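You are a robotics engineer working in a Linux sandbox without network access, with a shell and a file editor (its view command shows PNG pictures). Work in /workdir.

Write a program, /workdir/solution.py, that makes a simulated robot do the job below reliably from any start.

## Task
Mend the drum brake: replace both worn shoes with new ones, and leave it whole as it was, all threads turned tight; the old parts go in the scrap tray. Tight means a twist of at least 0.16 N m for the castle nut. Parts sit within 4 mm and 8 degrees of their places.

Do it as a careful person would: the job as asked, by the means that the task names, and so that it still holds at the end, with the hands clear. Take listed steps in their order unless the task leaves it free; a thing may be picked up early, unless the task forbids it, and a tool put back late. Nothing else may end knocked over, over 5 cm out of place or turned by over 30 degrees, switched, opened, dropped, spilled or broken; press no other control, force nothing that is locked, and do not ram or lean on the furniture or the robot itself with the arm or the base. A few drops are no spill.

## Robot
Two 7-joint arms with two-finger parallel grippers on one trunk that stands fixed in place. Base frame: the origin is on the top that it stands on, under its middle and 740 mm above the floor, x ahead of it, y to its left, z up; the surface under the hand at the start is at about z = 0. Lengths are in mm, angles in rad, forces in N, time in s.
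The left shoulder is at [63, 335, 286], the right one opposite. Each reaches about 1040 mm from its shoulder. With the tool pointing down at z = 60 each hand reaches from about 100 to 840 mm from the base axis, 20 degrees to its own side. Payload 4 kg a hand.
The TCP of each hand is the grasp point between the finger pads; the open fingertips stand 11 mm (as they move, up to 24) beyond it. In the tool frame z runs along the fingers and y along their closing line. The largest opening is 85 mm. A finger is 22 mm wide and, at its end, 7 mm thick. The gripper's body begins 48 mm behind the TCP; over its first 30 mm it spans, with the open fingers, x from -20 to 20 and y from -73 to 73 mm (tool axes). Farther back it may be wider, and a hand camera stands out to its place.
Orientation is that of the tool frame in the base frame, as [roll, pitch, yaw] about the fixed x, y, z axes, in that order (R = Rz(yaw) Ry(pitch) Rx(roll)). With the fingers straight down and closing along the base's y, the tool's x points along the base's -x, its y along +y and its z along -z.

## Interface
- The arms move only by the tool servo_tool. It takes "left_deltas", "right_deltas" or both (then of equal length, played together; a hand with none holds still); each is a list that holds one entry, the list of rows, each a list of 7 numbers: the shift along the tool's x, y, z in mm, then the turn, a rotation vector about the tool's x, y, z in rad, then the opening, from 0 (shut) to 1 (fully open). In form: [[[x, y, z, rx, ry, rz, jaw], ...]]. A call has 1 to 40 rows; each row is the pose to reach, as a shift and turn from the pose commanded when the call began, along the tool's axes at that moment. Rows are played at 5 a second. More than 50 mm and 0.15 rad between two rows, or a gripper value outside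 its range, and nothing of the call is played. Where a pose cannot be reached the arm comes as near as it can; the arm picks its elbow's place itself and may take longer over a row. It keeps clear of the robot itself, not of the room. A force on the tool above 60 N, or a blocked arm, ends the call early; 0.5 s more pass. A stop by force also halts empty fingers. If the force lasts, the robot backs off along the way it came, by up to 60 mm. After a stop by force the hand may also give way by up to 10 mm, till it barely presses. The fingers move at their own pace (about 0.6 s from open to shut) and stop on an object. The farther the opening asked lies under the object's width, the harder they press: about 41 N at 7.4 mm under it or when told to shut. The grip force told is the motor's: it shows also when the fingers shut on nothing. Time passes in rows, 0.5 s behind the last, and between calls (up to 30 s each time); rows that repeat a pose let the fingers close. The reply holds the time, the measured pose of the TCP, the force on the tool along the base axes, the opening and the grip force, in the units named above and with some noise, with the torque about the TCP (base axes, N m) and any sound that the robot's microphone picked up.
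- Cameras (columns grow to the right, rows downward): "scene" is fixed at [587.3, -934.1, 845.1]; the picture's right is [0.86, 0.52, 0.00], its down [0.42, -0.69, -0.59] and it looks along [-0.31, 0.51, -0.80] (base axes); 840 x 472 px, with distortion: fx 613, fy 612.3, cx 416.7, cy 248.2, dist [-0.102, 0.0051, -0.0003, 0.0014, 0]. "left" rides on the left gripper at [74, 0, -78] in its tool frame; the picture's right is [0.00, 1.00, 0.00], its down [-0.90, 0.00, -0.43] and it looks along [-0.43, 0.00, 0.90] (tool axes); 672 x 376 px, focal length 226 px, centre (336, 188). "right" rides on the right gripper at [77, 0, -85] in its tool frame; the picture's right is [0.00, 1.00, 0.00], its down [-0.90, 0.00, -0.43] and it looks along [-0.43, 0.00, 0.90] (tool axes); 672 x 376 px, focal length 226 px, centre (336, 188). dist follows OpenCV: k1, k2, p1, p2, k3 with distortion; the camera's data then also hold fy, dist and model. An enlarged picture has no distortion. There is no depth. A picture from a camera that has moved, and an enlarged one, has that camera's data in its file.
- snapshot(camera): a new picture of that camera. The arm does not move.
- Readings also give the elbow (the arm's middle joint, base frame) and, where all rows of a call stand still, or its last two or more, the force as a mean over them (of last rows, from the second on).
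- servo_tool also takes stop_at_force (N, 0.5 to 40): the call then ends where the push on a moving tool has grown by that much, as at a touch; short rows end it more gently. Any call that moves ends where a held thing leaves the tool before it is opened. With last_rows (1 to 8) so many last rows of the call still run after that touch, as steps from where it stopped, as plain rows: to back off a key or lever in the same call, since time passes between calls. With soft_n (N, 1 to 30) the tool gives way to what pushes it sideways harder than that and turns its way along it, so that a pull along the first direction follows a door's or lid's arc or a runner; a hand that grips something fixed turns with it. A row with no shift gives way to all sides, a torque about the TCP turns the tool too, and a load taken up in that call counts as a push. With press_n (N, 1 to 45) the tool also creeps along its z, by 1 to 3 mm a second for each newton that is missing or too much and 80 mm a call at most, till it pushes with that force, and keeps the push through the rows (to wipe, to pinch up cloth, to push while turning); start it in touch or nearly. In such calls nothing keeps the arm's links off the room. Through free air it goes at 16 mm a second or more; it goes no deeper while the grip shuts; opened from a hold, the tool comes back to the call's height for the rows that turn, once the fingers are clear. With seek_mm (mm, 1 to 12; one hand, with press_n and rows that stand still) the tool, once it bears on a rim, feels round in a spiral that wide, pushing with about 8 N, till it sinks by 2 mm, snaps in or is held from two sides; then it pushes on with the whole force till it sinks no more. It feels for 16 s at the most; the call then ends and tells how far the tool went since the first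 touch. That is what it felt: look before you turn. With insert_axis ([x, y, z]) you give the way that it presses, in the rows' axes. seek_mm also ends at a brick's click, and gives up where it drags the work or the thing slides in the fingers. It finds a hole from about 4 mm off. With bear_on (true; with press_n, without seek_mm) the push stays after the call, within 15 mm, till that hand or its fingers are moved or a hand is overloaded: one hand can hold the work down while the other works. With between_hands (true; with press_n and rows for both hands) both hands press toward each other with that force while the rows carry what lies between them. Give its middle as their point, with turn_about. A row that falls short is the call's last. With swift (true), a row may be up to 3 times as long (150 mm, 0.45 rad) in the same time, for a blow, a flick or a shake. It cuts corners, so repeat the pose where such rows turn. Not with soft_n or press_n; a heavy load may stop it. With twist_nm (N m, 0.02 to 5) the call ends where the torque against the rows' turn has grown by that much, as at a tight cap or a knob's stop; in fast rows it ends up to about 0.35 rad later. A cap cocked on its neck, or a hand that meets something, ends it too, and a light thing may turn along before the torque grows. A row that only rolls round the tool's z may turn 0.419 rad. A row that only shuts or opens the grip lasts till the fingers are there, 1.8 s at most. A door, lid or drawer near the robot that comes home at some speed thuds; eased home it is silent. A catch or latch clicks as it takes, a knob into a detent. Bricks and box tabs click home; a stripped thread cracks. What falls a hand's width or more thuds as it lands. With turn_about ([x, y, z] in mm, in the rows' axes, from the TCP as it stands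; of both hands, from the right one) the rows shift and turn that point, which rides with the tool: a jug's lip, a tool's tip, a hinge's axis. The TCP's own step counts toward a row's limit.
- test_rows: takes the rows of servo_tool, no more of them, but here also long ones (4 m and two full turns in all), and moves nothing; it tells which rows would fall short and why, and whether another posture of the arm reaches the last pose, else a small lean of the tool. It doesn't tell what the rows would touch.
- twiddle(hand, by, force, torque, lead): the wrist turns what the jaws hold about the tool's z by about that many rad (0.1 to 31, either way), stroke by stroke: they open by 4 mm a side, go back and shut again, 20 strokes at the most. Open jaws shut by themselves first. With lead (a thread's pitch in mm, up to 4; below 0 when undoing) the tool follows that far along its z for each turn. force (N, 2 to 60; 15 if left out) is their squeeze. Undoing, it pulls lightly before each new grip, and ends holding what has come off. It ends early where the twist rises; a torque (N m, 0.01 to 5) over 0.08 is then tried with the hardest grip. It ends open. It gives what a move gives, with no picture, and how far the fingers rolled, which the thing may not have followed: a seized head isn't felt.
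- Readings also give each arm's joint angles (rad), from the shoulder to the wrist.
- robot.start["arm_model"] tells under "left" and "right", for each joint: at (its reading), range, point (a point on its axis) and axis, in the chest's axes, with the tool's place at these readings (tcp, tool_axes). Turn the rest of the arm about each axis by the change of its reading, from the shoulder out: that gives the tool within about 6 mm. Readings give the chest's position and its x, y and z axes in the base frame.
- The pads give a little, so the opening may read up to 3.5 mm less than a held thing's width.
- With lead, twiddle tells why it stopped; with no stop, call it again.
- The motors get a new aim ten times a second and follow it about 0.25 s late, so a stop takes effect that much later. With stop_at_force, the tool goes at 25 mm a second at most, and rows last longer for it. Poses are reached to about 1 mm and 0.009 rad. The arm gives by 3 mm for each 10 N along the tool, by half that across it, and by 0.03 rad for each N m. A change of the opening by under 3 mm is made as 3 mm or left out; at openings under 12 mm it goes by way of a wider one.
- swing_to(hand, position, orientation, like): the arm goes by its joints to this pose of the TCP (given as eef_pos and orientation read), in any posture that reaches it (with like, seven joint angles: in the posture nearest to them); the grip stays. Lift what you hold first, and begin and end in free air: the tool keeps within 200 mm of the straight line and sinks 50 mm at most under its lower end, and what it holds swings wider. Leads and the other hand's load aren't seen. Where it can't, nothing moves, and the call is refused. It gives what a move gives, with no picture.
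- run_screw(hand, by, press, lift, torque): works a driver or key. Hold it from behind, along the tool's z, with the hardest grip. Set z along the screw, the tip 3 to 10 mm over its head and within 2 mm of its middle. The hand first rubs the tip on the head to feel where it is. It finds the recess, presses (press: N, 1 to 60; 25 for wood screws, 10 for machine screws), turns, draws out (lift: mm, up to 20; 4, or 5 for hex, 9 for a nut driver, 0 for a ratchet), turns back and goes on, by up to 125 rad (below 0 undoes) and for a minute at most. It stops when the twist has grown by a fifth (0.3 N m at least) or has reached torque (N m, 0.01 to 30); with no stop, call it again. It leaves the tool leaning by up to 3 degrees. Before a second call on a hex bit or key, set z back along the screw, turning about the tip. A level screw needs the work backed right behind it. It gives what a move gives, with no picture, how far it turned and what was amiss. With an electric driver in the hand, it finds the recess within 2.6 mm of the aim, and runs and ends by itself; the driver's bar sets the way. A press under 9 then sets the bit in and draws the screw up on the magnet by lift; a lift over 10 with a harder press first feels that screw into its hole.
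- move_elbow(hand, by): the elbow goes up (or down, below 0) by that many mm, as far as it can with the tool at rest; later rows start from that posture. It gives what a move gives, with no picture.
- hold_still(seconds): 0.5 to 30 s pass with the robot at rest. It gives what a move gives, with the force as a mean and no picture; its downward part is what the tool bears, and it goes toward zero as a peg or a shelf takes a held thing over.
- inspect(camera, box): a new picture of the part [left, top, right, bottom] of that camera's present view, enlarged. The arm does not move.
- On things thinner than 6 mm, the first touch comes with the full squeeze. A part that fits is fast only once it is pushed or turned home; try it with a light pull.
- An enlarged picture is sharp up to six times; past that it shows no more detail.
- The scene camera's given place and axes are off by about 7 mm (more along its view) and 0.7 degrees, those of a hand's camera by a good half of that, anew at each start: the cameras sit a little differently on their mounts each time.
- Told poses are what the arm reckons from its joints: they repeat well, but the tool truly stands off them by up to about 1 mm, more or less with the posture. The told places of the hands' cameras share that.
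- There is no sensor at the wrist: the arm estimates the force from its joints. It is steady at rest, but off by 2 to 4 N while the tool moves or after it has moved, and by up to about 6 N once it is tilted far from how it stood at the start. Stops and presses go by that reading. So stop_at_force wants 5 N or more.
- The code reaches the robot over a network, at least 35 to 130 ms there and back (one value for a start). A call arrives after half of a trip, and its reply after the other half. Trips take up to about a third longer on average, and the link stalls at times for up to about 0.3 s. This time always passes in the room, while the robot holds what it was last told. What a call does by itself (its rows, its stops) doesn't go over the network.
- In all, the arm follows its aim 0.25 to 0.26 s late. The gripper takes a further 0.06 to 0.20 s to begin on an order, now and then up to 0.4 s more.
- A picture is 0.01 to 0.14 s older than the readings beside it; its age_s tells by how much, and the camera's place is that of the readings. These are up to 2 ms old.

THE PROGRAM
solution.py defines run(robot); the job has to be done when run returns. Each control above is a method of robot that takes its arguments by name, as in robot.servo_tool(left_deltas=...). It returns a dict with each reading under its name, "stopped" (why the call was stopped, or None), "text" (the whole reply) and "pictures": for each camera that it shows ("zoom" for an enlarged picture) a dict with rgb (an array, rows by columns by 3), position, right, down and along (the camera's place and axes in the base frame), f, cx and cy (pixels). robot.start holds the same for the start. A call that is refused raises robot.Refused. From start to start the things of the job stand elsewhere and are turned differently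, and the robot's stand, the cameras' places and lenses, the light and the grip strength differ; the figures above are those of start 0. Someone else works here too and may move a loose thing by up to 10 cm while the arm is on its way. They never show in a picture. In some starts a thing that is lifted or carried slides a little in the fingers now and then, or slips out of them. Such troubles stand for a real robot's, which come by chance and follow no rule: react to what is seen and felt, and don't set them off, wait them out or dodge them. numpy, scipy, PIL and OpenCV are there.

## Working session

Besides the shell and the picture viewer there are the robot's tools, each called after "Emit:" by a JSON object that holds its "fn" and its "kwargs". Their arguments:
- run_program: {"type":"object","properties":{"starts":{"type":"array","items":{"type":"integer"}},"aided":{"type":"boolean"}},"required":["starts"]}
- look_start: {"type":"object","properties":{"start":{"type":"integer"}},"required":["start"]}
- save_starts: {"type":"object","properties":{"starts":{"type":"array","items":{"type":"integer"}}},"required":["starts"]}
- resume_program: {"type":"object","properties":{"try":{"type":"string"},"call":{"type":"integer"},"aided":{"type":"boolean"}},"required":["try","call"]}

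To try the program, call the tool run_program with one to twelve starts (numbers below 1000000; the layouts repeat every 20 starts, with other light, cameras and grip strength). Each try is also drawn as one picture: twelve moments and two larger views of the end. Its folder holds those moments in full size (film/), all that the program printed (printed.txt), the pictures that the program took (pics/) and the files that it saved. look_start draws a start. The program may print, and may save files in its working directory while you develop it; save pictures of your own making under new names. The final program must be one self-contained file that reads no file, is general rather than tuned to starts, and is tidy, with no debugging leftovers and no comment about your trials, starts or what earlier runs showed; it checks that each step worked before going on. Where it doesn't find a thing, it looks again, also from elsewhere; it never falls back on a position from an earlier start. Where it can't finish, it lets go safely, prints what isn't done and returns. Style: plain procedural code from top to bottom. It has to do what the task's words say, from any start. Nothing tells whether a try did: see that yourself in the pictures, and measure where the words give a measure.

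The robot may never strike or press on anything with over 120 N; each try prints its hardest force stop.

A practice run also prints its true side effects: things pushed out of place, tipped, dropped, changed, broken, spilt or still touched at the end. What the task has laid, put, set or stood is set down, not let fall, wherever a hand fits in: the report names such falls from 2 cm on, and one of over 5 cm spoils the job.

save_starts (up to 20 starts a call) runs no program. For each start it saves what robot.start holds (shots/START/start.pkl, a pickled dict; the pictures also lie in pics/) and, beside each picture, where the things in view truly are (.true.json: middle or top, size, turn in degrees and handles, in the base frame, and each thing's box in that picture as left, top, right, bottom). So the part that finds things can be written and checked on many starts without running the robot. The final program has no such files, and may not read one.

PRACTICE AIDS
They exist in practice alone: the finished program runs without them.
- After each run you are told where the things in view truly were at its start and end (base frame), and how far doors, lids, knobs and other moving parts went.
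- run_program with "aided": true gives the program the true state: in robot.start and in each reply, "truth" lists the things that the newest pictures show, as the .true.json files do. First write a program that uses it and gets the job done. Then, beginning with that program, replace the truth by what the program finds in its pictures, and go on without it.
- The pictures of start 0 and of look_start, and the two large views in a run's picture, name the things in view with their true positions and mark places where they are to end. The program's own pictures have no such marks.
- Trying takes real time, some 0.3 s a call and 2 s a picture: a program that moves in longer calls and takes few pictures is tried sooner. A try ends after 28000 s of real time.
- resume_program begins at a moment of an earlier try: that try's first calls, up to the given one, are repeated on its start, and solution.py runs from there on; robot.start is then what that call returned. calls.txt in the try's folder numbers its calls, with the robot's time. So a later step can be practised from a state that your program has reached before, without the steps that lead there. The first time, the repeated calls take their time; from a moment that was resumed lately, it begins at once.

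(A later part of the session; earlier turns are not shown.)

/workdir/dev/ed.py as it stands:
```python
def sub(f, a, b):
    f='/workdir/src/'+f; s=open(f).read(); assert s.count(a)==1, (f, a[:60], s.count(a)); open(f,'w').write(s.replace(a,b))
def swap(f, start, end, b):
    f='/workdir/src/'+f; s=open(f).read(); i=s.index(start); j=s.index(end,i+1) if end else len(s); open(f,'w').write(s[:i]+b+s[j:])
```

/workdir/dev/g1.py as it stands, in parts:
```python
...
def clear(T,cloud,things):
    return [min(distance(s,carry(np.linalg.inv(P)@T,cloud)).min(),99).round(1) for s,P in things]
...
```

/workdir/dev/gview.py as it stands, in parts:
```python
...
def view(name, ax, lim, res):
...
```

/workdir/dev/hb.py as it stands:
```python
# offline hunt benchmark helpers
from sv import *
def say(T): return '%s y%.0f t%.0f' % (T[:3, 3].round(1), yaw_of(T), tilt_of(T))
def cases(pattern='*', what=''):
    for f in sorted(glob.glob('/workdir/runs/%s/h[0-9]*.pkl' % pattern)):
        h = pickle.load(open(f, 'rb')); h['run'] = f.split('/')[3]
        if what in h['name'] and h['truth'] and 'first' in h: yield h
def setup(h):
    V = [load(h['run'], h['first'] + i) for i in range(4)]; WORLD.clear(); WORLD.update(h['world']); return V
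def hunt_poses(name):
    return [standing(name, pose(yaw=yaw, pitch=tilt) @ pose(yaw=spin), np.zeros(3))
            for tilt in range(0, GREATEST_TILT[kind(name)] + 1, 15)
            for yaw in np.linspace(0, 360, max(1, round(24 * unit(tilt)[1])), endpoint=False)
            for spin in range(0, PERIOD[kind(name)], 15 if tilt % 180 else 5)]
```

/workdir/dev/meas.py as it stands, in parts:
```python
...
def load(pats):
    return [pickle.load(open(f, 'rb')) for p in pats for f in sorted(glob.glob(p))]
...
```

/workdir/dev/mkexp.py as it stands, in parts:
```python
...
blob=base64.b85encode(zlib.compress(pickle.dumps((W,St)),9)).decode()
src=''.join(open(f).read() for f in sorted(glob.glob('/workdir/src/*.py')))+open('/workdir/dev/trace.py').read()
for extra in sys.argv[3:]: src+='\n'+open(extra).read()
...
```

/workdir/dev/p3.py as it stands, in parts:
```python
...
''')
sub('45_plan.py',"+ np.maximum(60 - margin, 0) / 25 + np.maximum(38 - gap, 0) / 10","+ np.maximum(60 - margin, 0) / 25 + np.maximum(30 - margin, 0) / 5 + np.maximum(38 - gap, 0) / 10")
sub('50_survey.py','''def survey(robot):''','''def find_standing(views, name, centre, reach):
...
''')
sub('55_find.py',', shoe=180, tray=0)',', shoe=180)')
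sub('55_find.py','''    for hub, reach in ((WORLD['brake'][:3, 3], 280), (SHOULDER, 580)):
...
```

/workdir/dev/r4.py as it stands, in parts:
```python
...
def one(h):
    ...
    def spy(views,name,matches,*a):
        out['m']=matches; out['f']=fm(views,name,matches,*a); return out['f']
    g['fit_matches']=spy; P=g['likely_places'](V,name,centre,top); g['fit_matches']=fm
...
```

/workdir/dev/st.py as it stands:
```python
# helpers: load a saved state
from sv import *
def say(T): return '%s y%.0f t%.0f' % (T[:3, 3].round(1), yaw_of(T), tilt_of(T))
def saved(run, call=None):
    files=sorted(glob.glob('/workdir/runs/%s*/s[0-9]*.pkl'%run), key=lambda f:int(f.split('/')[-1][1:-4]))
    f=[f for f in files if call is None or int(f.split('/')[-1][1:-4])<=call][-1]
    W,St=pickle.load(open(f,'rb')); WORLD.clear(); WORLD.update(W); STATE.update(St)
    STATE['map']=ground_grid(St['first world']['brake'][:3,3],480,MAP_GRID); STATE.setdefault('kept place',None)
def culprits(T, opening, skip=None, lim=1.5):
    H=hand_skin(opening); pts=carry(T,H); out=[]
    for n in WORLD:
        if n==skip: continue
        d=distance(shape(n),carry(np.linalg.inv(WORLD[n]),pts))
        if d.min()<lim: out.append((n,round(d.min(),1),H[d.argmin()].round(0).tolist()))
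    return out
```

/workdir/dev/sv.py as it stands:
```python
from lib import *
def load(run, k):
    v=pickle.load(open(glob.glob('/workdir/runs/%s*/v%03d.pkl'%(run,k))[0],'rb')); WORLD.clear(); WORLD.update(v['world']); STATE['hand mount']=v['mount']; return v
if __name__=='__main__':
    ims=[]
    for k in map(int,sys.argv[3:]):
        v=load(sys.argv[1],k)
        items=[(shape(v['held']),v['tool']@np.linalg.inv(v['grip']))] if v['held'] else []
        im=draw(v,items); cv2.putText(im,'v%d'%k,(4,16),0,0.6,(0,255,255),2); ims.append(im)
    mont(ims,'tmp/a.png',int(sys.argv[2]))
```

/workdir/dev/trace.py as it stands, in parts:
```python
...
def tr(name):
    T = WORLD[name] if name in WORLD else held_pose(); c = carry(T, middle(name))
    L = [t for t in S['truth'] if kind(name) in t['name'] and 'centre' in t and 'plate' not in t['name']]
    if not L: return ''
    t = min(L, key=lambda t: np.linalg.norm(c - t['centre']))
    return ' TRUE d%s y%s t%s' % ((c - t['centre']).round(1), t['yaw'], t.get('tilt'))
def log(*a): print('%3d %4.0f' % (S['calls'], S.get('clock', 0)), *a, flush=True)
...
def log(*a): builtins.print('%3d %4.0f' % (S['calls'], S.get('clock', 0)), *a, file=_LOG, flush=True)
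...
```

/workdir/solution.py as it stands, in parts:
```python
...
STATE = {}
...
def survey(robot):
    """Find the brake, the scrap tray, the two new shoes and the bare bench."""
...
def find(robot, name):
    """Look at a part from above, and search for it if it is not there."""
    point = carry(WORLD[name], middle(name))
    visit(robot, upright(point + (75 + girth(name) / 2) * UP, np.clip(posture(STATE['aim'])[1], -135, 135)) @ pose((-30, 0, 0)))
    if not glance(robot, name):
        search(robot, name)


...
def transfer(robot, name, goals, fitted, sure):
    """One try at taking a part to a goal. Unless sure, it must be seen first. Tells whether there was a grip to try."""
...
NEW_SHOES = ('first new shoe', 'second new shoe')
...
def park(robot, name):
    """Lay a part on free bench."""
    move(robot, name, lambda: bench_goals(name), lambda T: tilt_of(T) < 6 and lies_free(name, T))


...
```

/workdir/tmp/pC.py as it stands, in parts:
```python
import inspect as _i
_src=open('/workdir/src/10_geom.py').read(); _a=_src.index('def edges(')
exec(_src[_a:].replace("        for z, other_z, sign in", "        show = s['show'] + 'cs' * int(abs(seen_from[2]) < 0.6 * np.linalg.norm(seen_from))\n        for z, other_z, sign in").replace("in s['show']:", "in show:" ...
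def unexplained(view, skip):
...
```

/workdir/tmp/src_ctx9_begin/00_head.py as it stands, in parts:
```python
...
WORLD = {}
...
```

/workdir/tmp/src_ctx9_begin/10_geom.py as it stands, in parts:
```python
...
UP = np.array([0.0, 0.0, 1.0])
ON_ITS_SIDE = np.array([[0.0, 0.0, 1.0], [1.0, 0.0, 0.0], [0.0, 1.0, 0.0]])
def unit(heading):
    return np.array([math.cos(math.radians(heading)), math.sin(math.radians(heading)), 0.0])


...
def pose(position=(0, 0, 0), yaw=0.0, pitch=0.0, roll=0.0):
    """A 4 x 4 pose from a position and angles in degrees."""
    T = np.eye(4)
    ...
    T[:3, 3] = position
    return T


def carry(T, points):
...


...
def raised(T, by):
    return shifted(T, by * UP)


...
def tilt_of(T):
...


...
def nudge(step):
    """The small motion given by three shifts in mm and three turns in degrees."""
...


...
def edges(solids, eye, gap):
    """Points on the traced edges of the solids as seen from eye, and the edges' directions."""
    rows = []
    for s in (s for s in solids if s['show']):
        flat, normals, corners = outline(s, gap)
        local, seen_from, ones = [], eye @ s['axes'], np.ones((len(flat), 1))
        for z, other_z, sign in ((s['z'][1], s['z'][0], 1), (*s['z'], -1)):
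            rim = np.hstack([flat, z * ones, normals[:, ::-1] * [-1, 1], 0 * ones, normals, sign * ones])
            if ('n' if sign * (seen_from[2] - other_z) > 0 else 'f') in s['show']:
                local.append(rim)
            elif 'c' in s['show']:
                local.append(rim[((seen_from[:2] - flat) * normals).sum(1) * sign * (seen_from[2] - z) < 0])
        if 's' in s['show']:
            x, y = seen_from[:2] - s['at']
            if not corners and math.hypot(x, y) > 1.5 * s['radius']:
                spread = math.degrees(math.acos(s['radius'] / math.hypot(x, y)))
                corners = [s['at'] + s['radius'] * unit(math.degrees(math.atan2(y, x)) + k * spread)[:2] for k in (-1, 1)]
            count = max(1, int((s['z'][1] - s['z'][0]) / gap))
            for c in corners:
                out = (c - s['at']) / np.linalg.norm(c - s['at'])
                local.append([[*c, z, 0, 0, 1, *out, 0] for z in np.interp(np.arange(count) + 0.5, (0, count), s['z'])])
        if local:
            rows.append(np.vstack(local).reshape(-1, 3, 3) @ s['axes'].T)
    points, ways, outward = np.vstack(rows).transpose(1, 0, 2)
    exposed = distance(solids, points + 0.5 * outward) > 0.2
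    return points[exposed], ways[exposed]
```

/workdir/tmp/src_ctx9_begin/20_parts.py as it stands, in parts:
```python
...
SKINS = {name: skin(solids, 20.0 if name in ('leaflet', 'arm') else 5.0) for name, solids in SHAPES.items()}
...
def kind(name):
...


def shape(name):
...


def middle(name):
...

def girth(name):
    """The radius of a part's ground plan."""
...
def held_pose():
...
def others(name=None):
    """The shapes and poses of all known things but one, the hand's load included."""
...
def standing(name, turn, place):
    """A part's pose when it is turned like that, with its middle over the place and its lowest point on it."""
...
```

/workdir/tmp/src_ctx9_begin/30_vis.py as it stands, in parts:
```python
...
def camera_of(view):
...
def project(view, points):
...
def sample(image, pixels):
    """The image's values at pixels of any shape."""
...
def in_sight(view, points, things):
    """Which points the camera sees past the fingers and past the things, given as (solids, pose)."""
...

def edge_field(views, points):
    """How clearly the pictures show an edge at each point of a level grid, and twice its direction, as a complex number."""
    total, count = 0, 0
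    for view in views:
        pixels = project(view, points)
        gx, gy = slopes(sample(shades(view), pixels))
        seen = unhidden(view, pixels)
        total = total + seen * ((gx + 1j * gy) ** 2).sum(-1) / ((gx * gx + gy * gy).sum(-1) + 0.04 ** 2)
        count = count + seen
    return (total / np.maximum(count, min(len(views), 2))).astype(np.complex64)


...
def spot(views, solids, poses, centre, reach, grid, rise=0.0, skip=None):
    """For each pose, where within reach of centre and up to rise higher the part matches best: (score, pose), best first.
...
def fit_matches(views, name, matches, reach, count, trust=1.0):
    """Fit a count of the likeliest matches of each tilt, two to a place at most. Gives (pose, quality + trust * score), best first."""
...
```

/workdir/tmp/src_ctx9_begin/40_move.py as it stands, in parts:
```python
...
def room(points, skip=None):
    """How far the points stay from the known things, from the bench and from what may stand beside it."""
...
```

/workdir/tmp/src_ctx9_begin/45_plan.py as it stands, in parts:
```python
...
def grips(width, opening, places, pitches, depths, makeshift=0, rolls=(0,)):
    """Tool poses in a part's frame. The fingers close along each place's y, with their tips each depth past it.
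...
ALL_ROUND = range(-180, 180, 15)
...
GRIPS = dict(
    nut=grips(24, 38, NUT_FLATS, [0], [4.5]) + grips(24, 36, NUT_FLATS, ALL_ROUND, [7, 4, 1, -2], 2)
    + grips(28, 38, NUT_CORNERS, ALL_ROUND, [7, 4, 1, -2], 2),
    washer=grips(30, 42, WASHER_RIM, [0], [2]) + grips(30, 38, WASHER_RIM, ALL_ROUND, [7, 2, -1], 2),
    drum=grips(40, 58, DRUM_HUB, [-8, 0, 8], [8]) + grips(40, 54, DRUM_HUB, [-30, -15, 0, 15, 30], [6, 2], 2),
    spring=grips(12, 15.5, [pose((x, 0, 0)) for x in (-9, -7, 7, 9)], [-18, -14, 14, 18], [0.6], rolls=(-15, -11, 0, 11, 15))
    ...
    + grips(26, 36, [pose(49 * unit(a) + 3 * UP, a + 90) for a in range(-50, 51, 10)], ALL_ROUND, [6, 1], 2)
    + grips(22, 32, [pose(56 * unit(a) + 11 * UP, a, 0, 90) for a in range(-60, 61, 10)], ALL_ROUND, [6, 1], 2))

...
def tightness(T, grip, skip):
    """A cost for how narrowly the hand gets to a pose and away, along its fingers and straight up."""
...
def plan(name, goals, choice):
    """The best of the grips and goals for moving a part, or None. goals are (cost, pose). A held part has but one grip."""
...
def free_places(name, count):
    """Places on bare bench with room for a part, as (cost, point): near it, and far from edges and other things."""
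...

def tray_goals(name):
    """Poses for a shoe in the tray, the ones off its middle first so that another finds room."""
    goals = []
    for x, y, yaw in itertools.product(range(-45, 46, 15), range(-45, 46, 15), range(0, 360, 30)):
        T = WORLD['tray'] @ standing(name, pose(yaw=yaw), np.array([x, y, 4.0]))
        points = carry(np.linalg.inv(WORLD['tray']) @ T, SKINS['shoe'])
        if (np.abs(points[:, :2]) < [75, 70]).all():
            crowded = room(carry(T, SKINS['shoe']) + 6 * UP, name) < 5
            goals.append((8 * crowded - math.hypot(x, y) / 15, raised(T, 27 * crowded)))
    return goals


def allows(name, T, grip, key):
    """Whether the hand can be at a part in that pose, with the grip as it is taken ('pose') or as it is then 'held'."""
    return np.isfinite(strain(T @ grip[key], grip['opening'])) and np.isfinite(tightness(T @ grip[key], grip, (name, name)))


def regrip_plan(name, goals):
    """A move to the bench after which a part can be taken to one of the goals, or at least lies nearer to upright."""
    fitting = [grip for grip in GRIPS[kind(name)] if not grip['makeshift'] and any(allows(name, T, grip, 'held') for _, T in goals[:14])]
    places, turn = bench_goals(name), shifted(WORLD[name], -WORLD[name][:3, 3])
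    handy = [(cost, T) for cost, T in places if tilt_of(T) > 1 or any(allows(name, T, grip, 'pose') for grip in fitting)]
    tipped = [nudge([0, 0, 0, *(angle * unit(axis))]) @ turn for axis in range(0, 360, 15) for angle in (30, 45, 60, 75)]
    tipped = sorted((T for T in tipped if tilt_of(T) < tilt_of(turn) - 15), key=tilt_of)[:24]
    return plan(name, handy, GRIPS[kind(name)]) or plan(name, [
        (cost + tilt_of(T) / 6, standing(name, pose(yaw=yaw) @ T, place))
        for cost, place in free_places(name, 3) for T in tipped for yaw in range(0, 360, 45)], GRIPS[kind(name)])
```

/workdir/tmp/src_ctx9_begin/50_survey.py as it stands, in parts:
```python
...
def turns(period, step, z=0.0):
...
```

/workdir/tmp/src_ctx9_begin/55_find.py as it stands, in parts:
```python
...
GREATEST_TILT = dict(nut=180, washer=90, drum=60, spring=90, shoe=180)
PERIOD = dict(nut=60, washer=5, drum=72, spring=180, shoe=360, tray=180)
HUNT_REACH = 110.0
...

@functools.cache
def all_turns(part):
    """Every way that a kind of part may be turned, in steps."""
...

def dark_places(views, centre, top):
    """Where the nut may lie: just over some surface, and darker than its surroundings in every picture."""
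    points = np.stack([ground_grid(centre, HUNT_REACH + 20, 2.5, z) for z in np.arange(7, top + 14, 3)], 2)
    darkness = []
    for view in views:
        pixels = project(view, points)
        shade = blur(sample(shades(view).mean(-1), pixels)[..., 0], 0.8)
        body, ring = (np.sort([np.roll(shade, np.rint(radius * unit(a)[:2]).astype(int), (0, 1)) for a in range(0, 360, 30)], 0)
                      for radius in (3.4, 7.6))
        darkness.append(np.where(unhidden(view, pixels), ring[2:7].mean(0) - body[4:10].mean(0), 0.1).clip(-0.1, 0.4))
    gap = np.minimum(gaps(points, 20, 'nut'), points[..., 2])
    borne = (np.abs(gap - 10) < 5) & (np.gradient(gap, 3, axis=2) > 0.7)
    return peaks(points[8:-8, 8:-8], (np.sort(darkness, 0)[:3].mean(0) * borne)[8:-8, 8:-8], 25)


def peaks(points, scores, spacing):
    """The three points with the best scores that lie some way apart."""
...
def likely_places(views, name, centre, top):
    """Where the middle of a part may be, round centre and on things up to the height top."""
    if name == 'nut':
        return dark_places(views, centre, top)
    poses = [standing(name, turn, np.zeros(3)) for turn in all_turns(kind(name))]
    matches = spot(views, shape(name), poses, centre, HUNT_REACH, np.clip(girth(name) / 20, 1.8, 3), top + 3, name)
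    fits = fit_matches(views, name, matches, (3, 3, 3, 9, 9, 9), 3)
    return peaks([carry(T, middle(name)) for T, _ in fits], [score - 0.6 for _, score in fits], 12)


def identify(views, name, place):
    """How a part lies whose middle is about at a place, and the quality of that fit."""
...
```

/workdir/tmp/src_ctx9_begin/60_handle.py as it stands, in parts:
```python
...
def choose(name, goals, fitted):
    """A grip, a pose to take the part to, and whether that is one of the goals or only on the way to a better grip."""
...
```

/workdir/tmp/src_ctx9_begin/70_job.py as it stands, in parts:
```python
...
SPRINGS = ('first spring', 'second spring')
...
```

```bash
cd /workdir && cat > /tmp/e.py <<'EOF'
import sys; sys.path.insert(0,'/workdir/dev')
from ed import *
sub('10_geom.py','''    """Points on the traced edges of the solids as seen from eye, and the edges' directions."""''','''    """Points on the traced edges of the solids as seen from eye, and the edges' directions. Side on, all contours count."""''')
sub('10_geom.py','''        for z, other_z, sign in ((s['z'][1], s['z'][0], 1), (*s['z'], -1)):''','''        show = s['show'] + ('cs' if abs(seen_from[2]) < 0.5 * np.linalg.norm(seen_from) and s['axes'] is not ON_ITS_SIDE else '')
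        for z, other_z, sign in ((s['z'][1], s['z'][0], 1), (*s['z'], -1)):''')
sub('10_geom.py',"else 'f') in s['show']:","else 'f') in show:")
sub('10_geom.py',"elif 'c' in s['show']:","elif 'c' in show:")
sub('10_geom.py',"if 's' in s['show']:","if 's' in show:")
sub('30_vis.py','''def edge_field(views, points):''','''def novelty(view, things):
    """How much an edge counts at each pixel: little where one of the things, given as (solids, pose), explains it."""
    explained = np.zeros(view['rgb'].shape[:2], np.uint8)
    for solids, T in things:
        solids = [dict(s, show='nfs') for s in solids]
        points = carry(T, edges(solids, carry(np.linalg.inv(T), camera_of(view)[:3, 3]), 2)[0])
        for pixel in project(view, points[in_sight(view, points, [(solids, T)])]).astype(int).tolist():
            cv2.circle(explained, pixel, 3, 1, -1)
    return 1 - MASK * explained.astype(np.float32)


MASK = 0.7


def edge_field(views, points):''')
sub('30_vis.py','''        total = total + seen * ((gx''','''        weight = seen * sample(view['novelty'], pixels)[..., 0] if 'novelty' in view else seen
        total = total + weight * ((gx''')
swap('55_find.py','''    poses = [standing(name, turn, np.zeros(3)) for turn in all_turns(kind(name))]
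    matches = spot(views, shape(name), poses, centre, HUNT''','''    return peaks([carry(T, middle(name)) for T, _ in fits]''','''    marked = [dict(view, novelty=novelty(view, [] if name in SPRINGS else others(name))) for view in views]
    fits, grid = [], np.clip(girth(name) / 20, 1.8, 3)
    for ways, rise in ((resting_turns(kind(name)), 0), (all_turns(kind(name)), top + 3)):
        matches = spot(marked, shape(name), [standing(name, turn, np.zeros(3)) for turn in ways], centre, HUNT_REACH, grid, rise, name)
        fits += fit_matches(views, name, matches, (3, 3, 3, 9, 9, 9), 3)
''')
swap('55_find.py','''@functools.cache
def all_turns''','def dark_places','''def resting_turns(part):
    """The ways that a kind of part comes to rest on level ground. A shoe may lie on its pins, or rock on its lining."""
    ways = [np.eye(4)] + [pose(pitch=168), pose(pitch=91) @ pose(yaw=7)] * (part == 'shoe')
    return [turn @ way for way in ways for turn in turns(PERIOD[part], 5)]


@functools.cache
def all_turns(part):
    """Every way that a kind of part may be turned, in steps."""
    return resting_turns(part) + [
        pose(yaw=yaw, pitch=tilt) @ pose(yaw=spin) for tilt in range(15, GREATEST_TILT[part] + 1, 15)
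        for yaw in np.linspace(0, 360, max(1, round(24 * unit(tilt)[1])), endpoint=False)
        for spin in range(0, PERIOD[part], 15 if tilt < 180 else 5)]


''')
EOF
python3 /tmp/e.py; export OMP_NUM_THREADS=1 OPENBLAS_NUM_THREADS=1; sed -i "s/out\['m'\]=matches; out\['f'\]=fm(views,name,matches,\*a); return out\['f'\]/r=fm(views,name,matches,*a); out['m']=matches; out['f']=out.get('f',[])+r; return r/" dev/r4.py; nohup python3 dev/r4.py '*' '' > tmp/bench1.txt 2>&1 &
sleep 570; cat /workdir/tmp/bench1.txt
```

```text
023_start44 49 first worn shoe t 0 55s places [1, 14, 15] spot true 0.44 false 0.41; fit true 1.17 false 0.69
023_start44 99 first worn shoe t 0 56s places [1, 104, 14] spot true 0.39 false 0.43; fit true 1.15 false 0.76
025_start101 35 second spring t 160 18s places [2] spot true 0.37 false 0.27; fit true 1.05 false 0.53
025_start101 21 first spring t 180 19s places [93] spot true 0.00 false 0.40; fit true 0.00 false 0.85
025_start101 50 first spring t 180 18s places [] spot true 0.06 false 0.21; fit true 0.00 false 0.31
025_start101 62 first spring t 180 18s places [] spot true 0.05 false 0.21; fit true 0.00 false 0.26
025_start111 11 nut t 180 1s places [4, 76, 96] 
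025_start111 25 nut t 180 1s places [1, 138, 170] 
025_start111 34 nut t 90 1s places [6, 150, 162] 
025_start104 14 washer t 0 6s places [1, 92, 114] spot true 0.84 false 0.38; fit true 1.76 false 0.91
025_start111 66 drum t 0 17s places [1] spot true 0.27 false 0.23; fit true 0.90 false 0.47
025_start117 11 nut t 0 1s places [2, 128, 172] 
025_start111 78 first spring t 38 19s places [1, 27] spot true 0.32 false 0.33; fit true 0.96 false 0.65
025_start117 38 second spring t 180 19s places [0] spot true 0.40 false 0.26; fit true 1.19 false 0.56
025_start118 17 drum t 0 16s places [1] spot true 0.24 false 0.23; fit true 1.03 false 0.47
025_start118 29 first spring t 173 21s places [2] spot true 0.41 false 0.39; fit true 1.13 false 0.00
025_start117 46 second worn shoe t 168 67s places [1, 12, 16] spot true 0.26 false 0.32; fit true 0.85 false 0.63
025_start118 44 second spring t 180 18s places [2, 16] spot true 0.47 false 0.26; fit true 1.17 false 0.49
025_start118 55 second spring t 179 15s places [2, 17] spot true 0.43 false 0.26; fit true 1.15 false 0.59
025_start119 11 nut t 0 1s places [3, 142, 81] 
025_start118 63 second spring t 148 17s places [3] spot true 0.42 false 0.26; fit true 1.12 false 0.33
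025_start119 35 first spring t 14 15s places [1] spot true 0.43 false 0.34; fit true 1.23 false 0.00
025_start119 46 second spring t 90 17s places [1] spot true 0.44 false 0.29; fit true 1.09 false 0.57
025_start119 53 second spring t 90 15s places [2, 19] spot true 0.43 false 0.30; fit true 1.10 false 0.00
028_start121 11 nut t 90 1s places [4, 104, 83] 
028_start121 22 nut t 0 1s places [5, 93, 84] 
028_start121 32 washer t 8 5s places [0, 136, 120] spot true 0.45 false 0.37; fit true 1.35 false 1.11
025_start119 75 second spring t 90 17s places [2, 15] spot true 0.44 false 0.29; fit true 0.99 false 0.55
028_start121 42 washer t 0 5s places [1, 131, 139] spot true 0.49 false 0.38; fit true 1.38 false 0.91
028_start121 59 first spring t 90 18s places [1, 16] spot true 0.46 false 0.36; fit true 1.20 false 0.00
028_start121 70 first worn shoe t 90 51s places [1, 19, 19] spot true 0.34 false 0.36; fit true 0.93 false 0.65
028_start121 92 first worn shoe t 90 59s places [2, 103, 66] spot true 0.37 false 0.40; fit true 0.98 false 0.70
028_start121 115 first worn shoe t 168 39s places [1, 12, 135] spot true 0.37 false 0.43; fit true 1.01 false 0.78
028_start124 27 nut t 0 1s places [5, 103, 65] 
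028_start124 37 washer t 158 5s places [1, 118, 13] spot true 0.66 false 0.41; fit true 1.45 false 0.92
028_start124 50 drum t 46 17s places [1] spot true 0.18 false 0.23; fit true 0.91 false 0.34
028_start124 64 first spring t 135 17s places [1, 13] spot true 0.53 false 0.29; fit true 1.30 false 0.43
028_start121 131 second worn shoe t 0 56s places [4, 30, 26] spot true 0.29 false 0.34; fit true 0.80 false 0.75
028_start124 75 first spring t 135 14s places [2, 14] spot true 0.55 false 0.28; fit true 1.25 false 0.61
028_start124 86 first spring t 180 14s places [1, 16] spot true 0.54 false 0.26; fit true 1.41 false 0.53
028_start126 14 washer t 180 6s places [0, 124] spot true 0.48 false 0.41; fit true 1.41 false 0.87
028_start124 96 second spring t 45 17s places [1] spot true 0.44 false 0.29; fit true 1.07 false 0.00
028_start126 27 drum t 180 15s places [] spot true 0.00 false 0.31; fit true 0.55 false 0.56
028_start128 11 nut t 0 1s places [4, 123, 104] 
028_start128 44 washer t 0 3s places [2, 123, 60] spot true 0.84 false 0.42; fit true 1.62 false 0.90
028_start126 37 drum t 180 14s places [] spot true 0.24 false 0.34; fit true 0.54 false 0.57
028_start128 54 drum t 27 17s places [2] spot true 0.20 false 0.23; fit true 0.83 false 0.49
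028_start128 68 first spring t 0 17s places [2] spot true 0.38 false 0.35; fit true 1.04 false 0.00
028_start128 79 second spring t 135 18s places [2, 12] spot true 0.44 false 0.29; fit true 0.96 false 0.00
028_start128 91 second worn shoe t 0 50s places [3, 17, 15] spot true 0.37 false 0.36; fit true 1.04 false 0.69
028_start128 132 first spring t 180 17s places [1, 125] spot true 0.38 false 0.31; fit true 1.02 false 0.60
028_start128 123 first worn shoe t 9 62s places [2, 18, 28] spot true 0.29 false 0.34; fit true 0.88 false 0.70
028_start128 146 second spring t 135 12s places [2] spot true 0.45 false 0.26; fit true 0.99 false 0.00
028_start128 296 first new shoe t 0 51s places [2, 20, 23] spot true 0.43 false 0.39; fit true 1.20 false 0.75
```

```bash
cd /workdir && sleep 420; tail -n +55 tmp/bench1.txt
```

```text
028_start128 306 first new shoe t 0 62s places [2, 13, 19] spot true 0.47 false 0.38; fit true 1.26 false 0.72
028_start128 346 drum t 0 15s places [2, 14] spot true 0.48 false 0.23; fit true 1.16 false 0.48
028_start128 368 nut t 0 1s places [185, 173, 169] 
028_start138 11 nut t 180 1s places [86, 7, 168] 
028_start138 34 nut t 90 1s places [5, 72, 161] 
028_start138 45 nut t 0 1s places [4, 78, 159] 
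028_start138 55 washer t 7 5s places [1, 154, 150] spot true 0.42 false 0.40; fit true 1.33 false 0.89
028_start138 72 first spring t 180 18s places [1, 13] spot true 0.42 false 0.37; fit true 1.24 false 0.45
028_start128 319 second new shoe t 0 61s places [1, 13, 13] spot true 0.45 false 0.38; fit true 1.19 false 0.70
028_start138 83 second spring t 0 16s places [0] spot true 0.51 false 0.29; fit true 1.23 false 0.00
028_start138 109 first spring t 160 16s places [0, 21] spot true 0.49 false 0.27; fit true 1.27 false 0.62
028_start138 100 first worn shoe t 0 59s places [1, 40, 16] spot true 0.31 false 0.41; fit true 1.12 false 0.82
028_start138 126 second worn shoe t 21 60s places [2, 20, 16] spot true 0.29 false 0.37; fit true 1.05 false 0.90
028_start139 14 washer t 9 6s places [1, 110, 144] spot true 0.40 false 0.38; fit true 1.30 false 0.82
028_start139 27 drum t 59 19s places [] spot true 0.19 false 0.23; fit true 0.52 false 0.39
028_start139 42 first spring t 0 13s places [2, 16] spot true 0.62 false 0.28; fit true 1.54 false 0.55
028_start138 152 first new shoe t 0 70s places [1, 19, 16] spot true 0.44 false 0.37; fit true 1.33 false 0.88
028_start139 52 second spring t 56 18s places [1] spot true 0.42 false 0.28; fit true 1.09 false 0.53
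030_start217 27 first worn shoe t 90 65s places [1, 94, 115] spot true 0.30 false 0.39; fit true 1.02 false 0.69
030_start217 47 first worn shoe t 90 58s places [1, 91, 64] spot true 0.31 false 0.35; fit true 1.01 false 0.78
030_start217 75 first worn shoe t 90 55s places [148, 154, 169] spot true 0.32 false 0.46; fit true 0.00 false 0.77
030_start217 91 first worn shoe t 90 64s places [2, 18, 122] spot true 0.35 false 0.36; fit true 0.99 false 0.61
030_start219 34 first worn shoe t 90 65s places [1, 12, 69] spot true 0.36 false 0.38; fit true 1.01 false 0.68
030_start219 54 first worn shoe t 90 59s places [60, 91, 115] spot true 0.32 false 0.39; fit true 0.00 false 0.72
```

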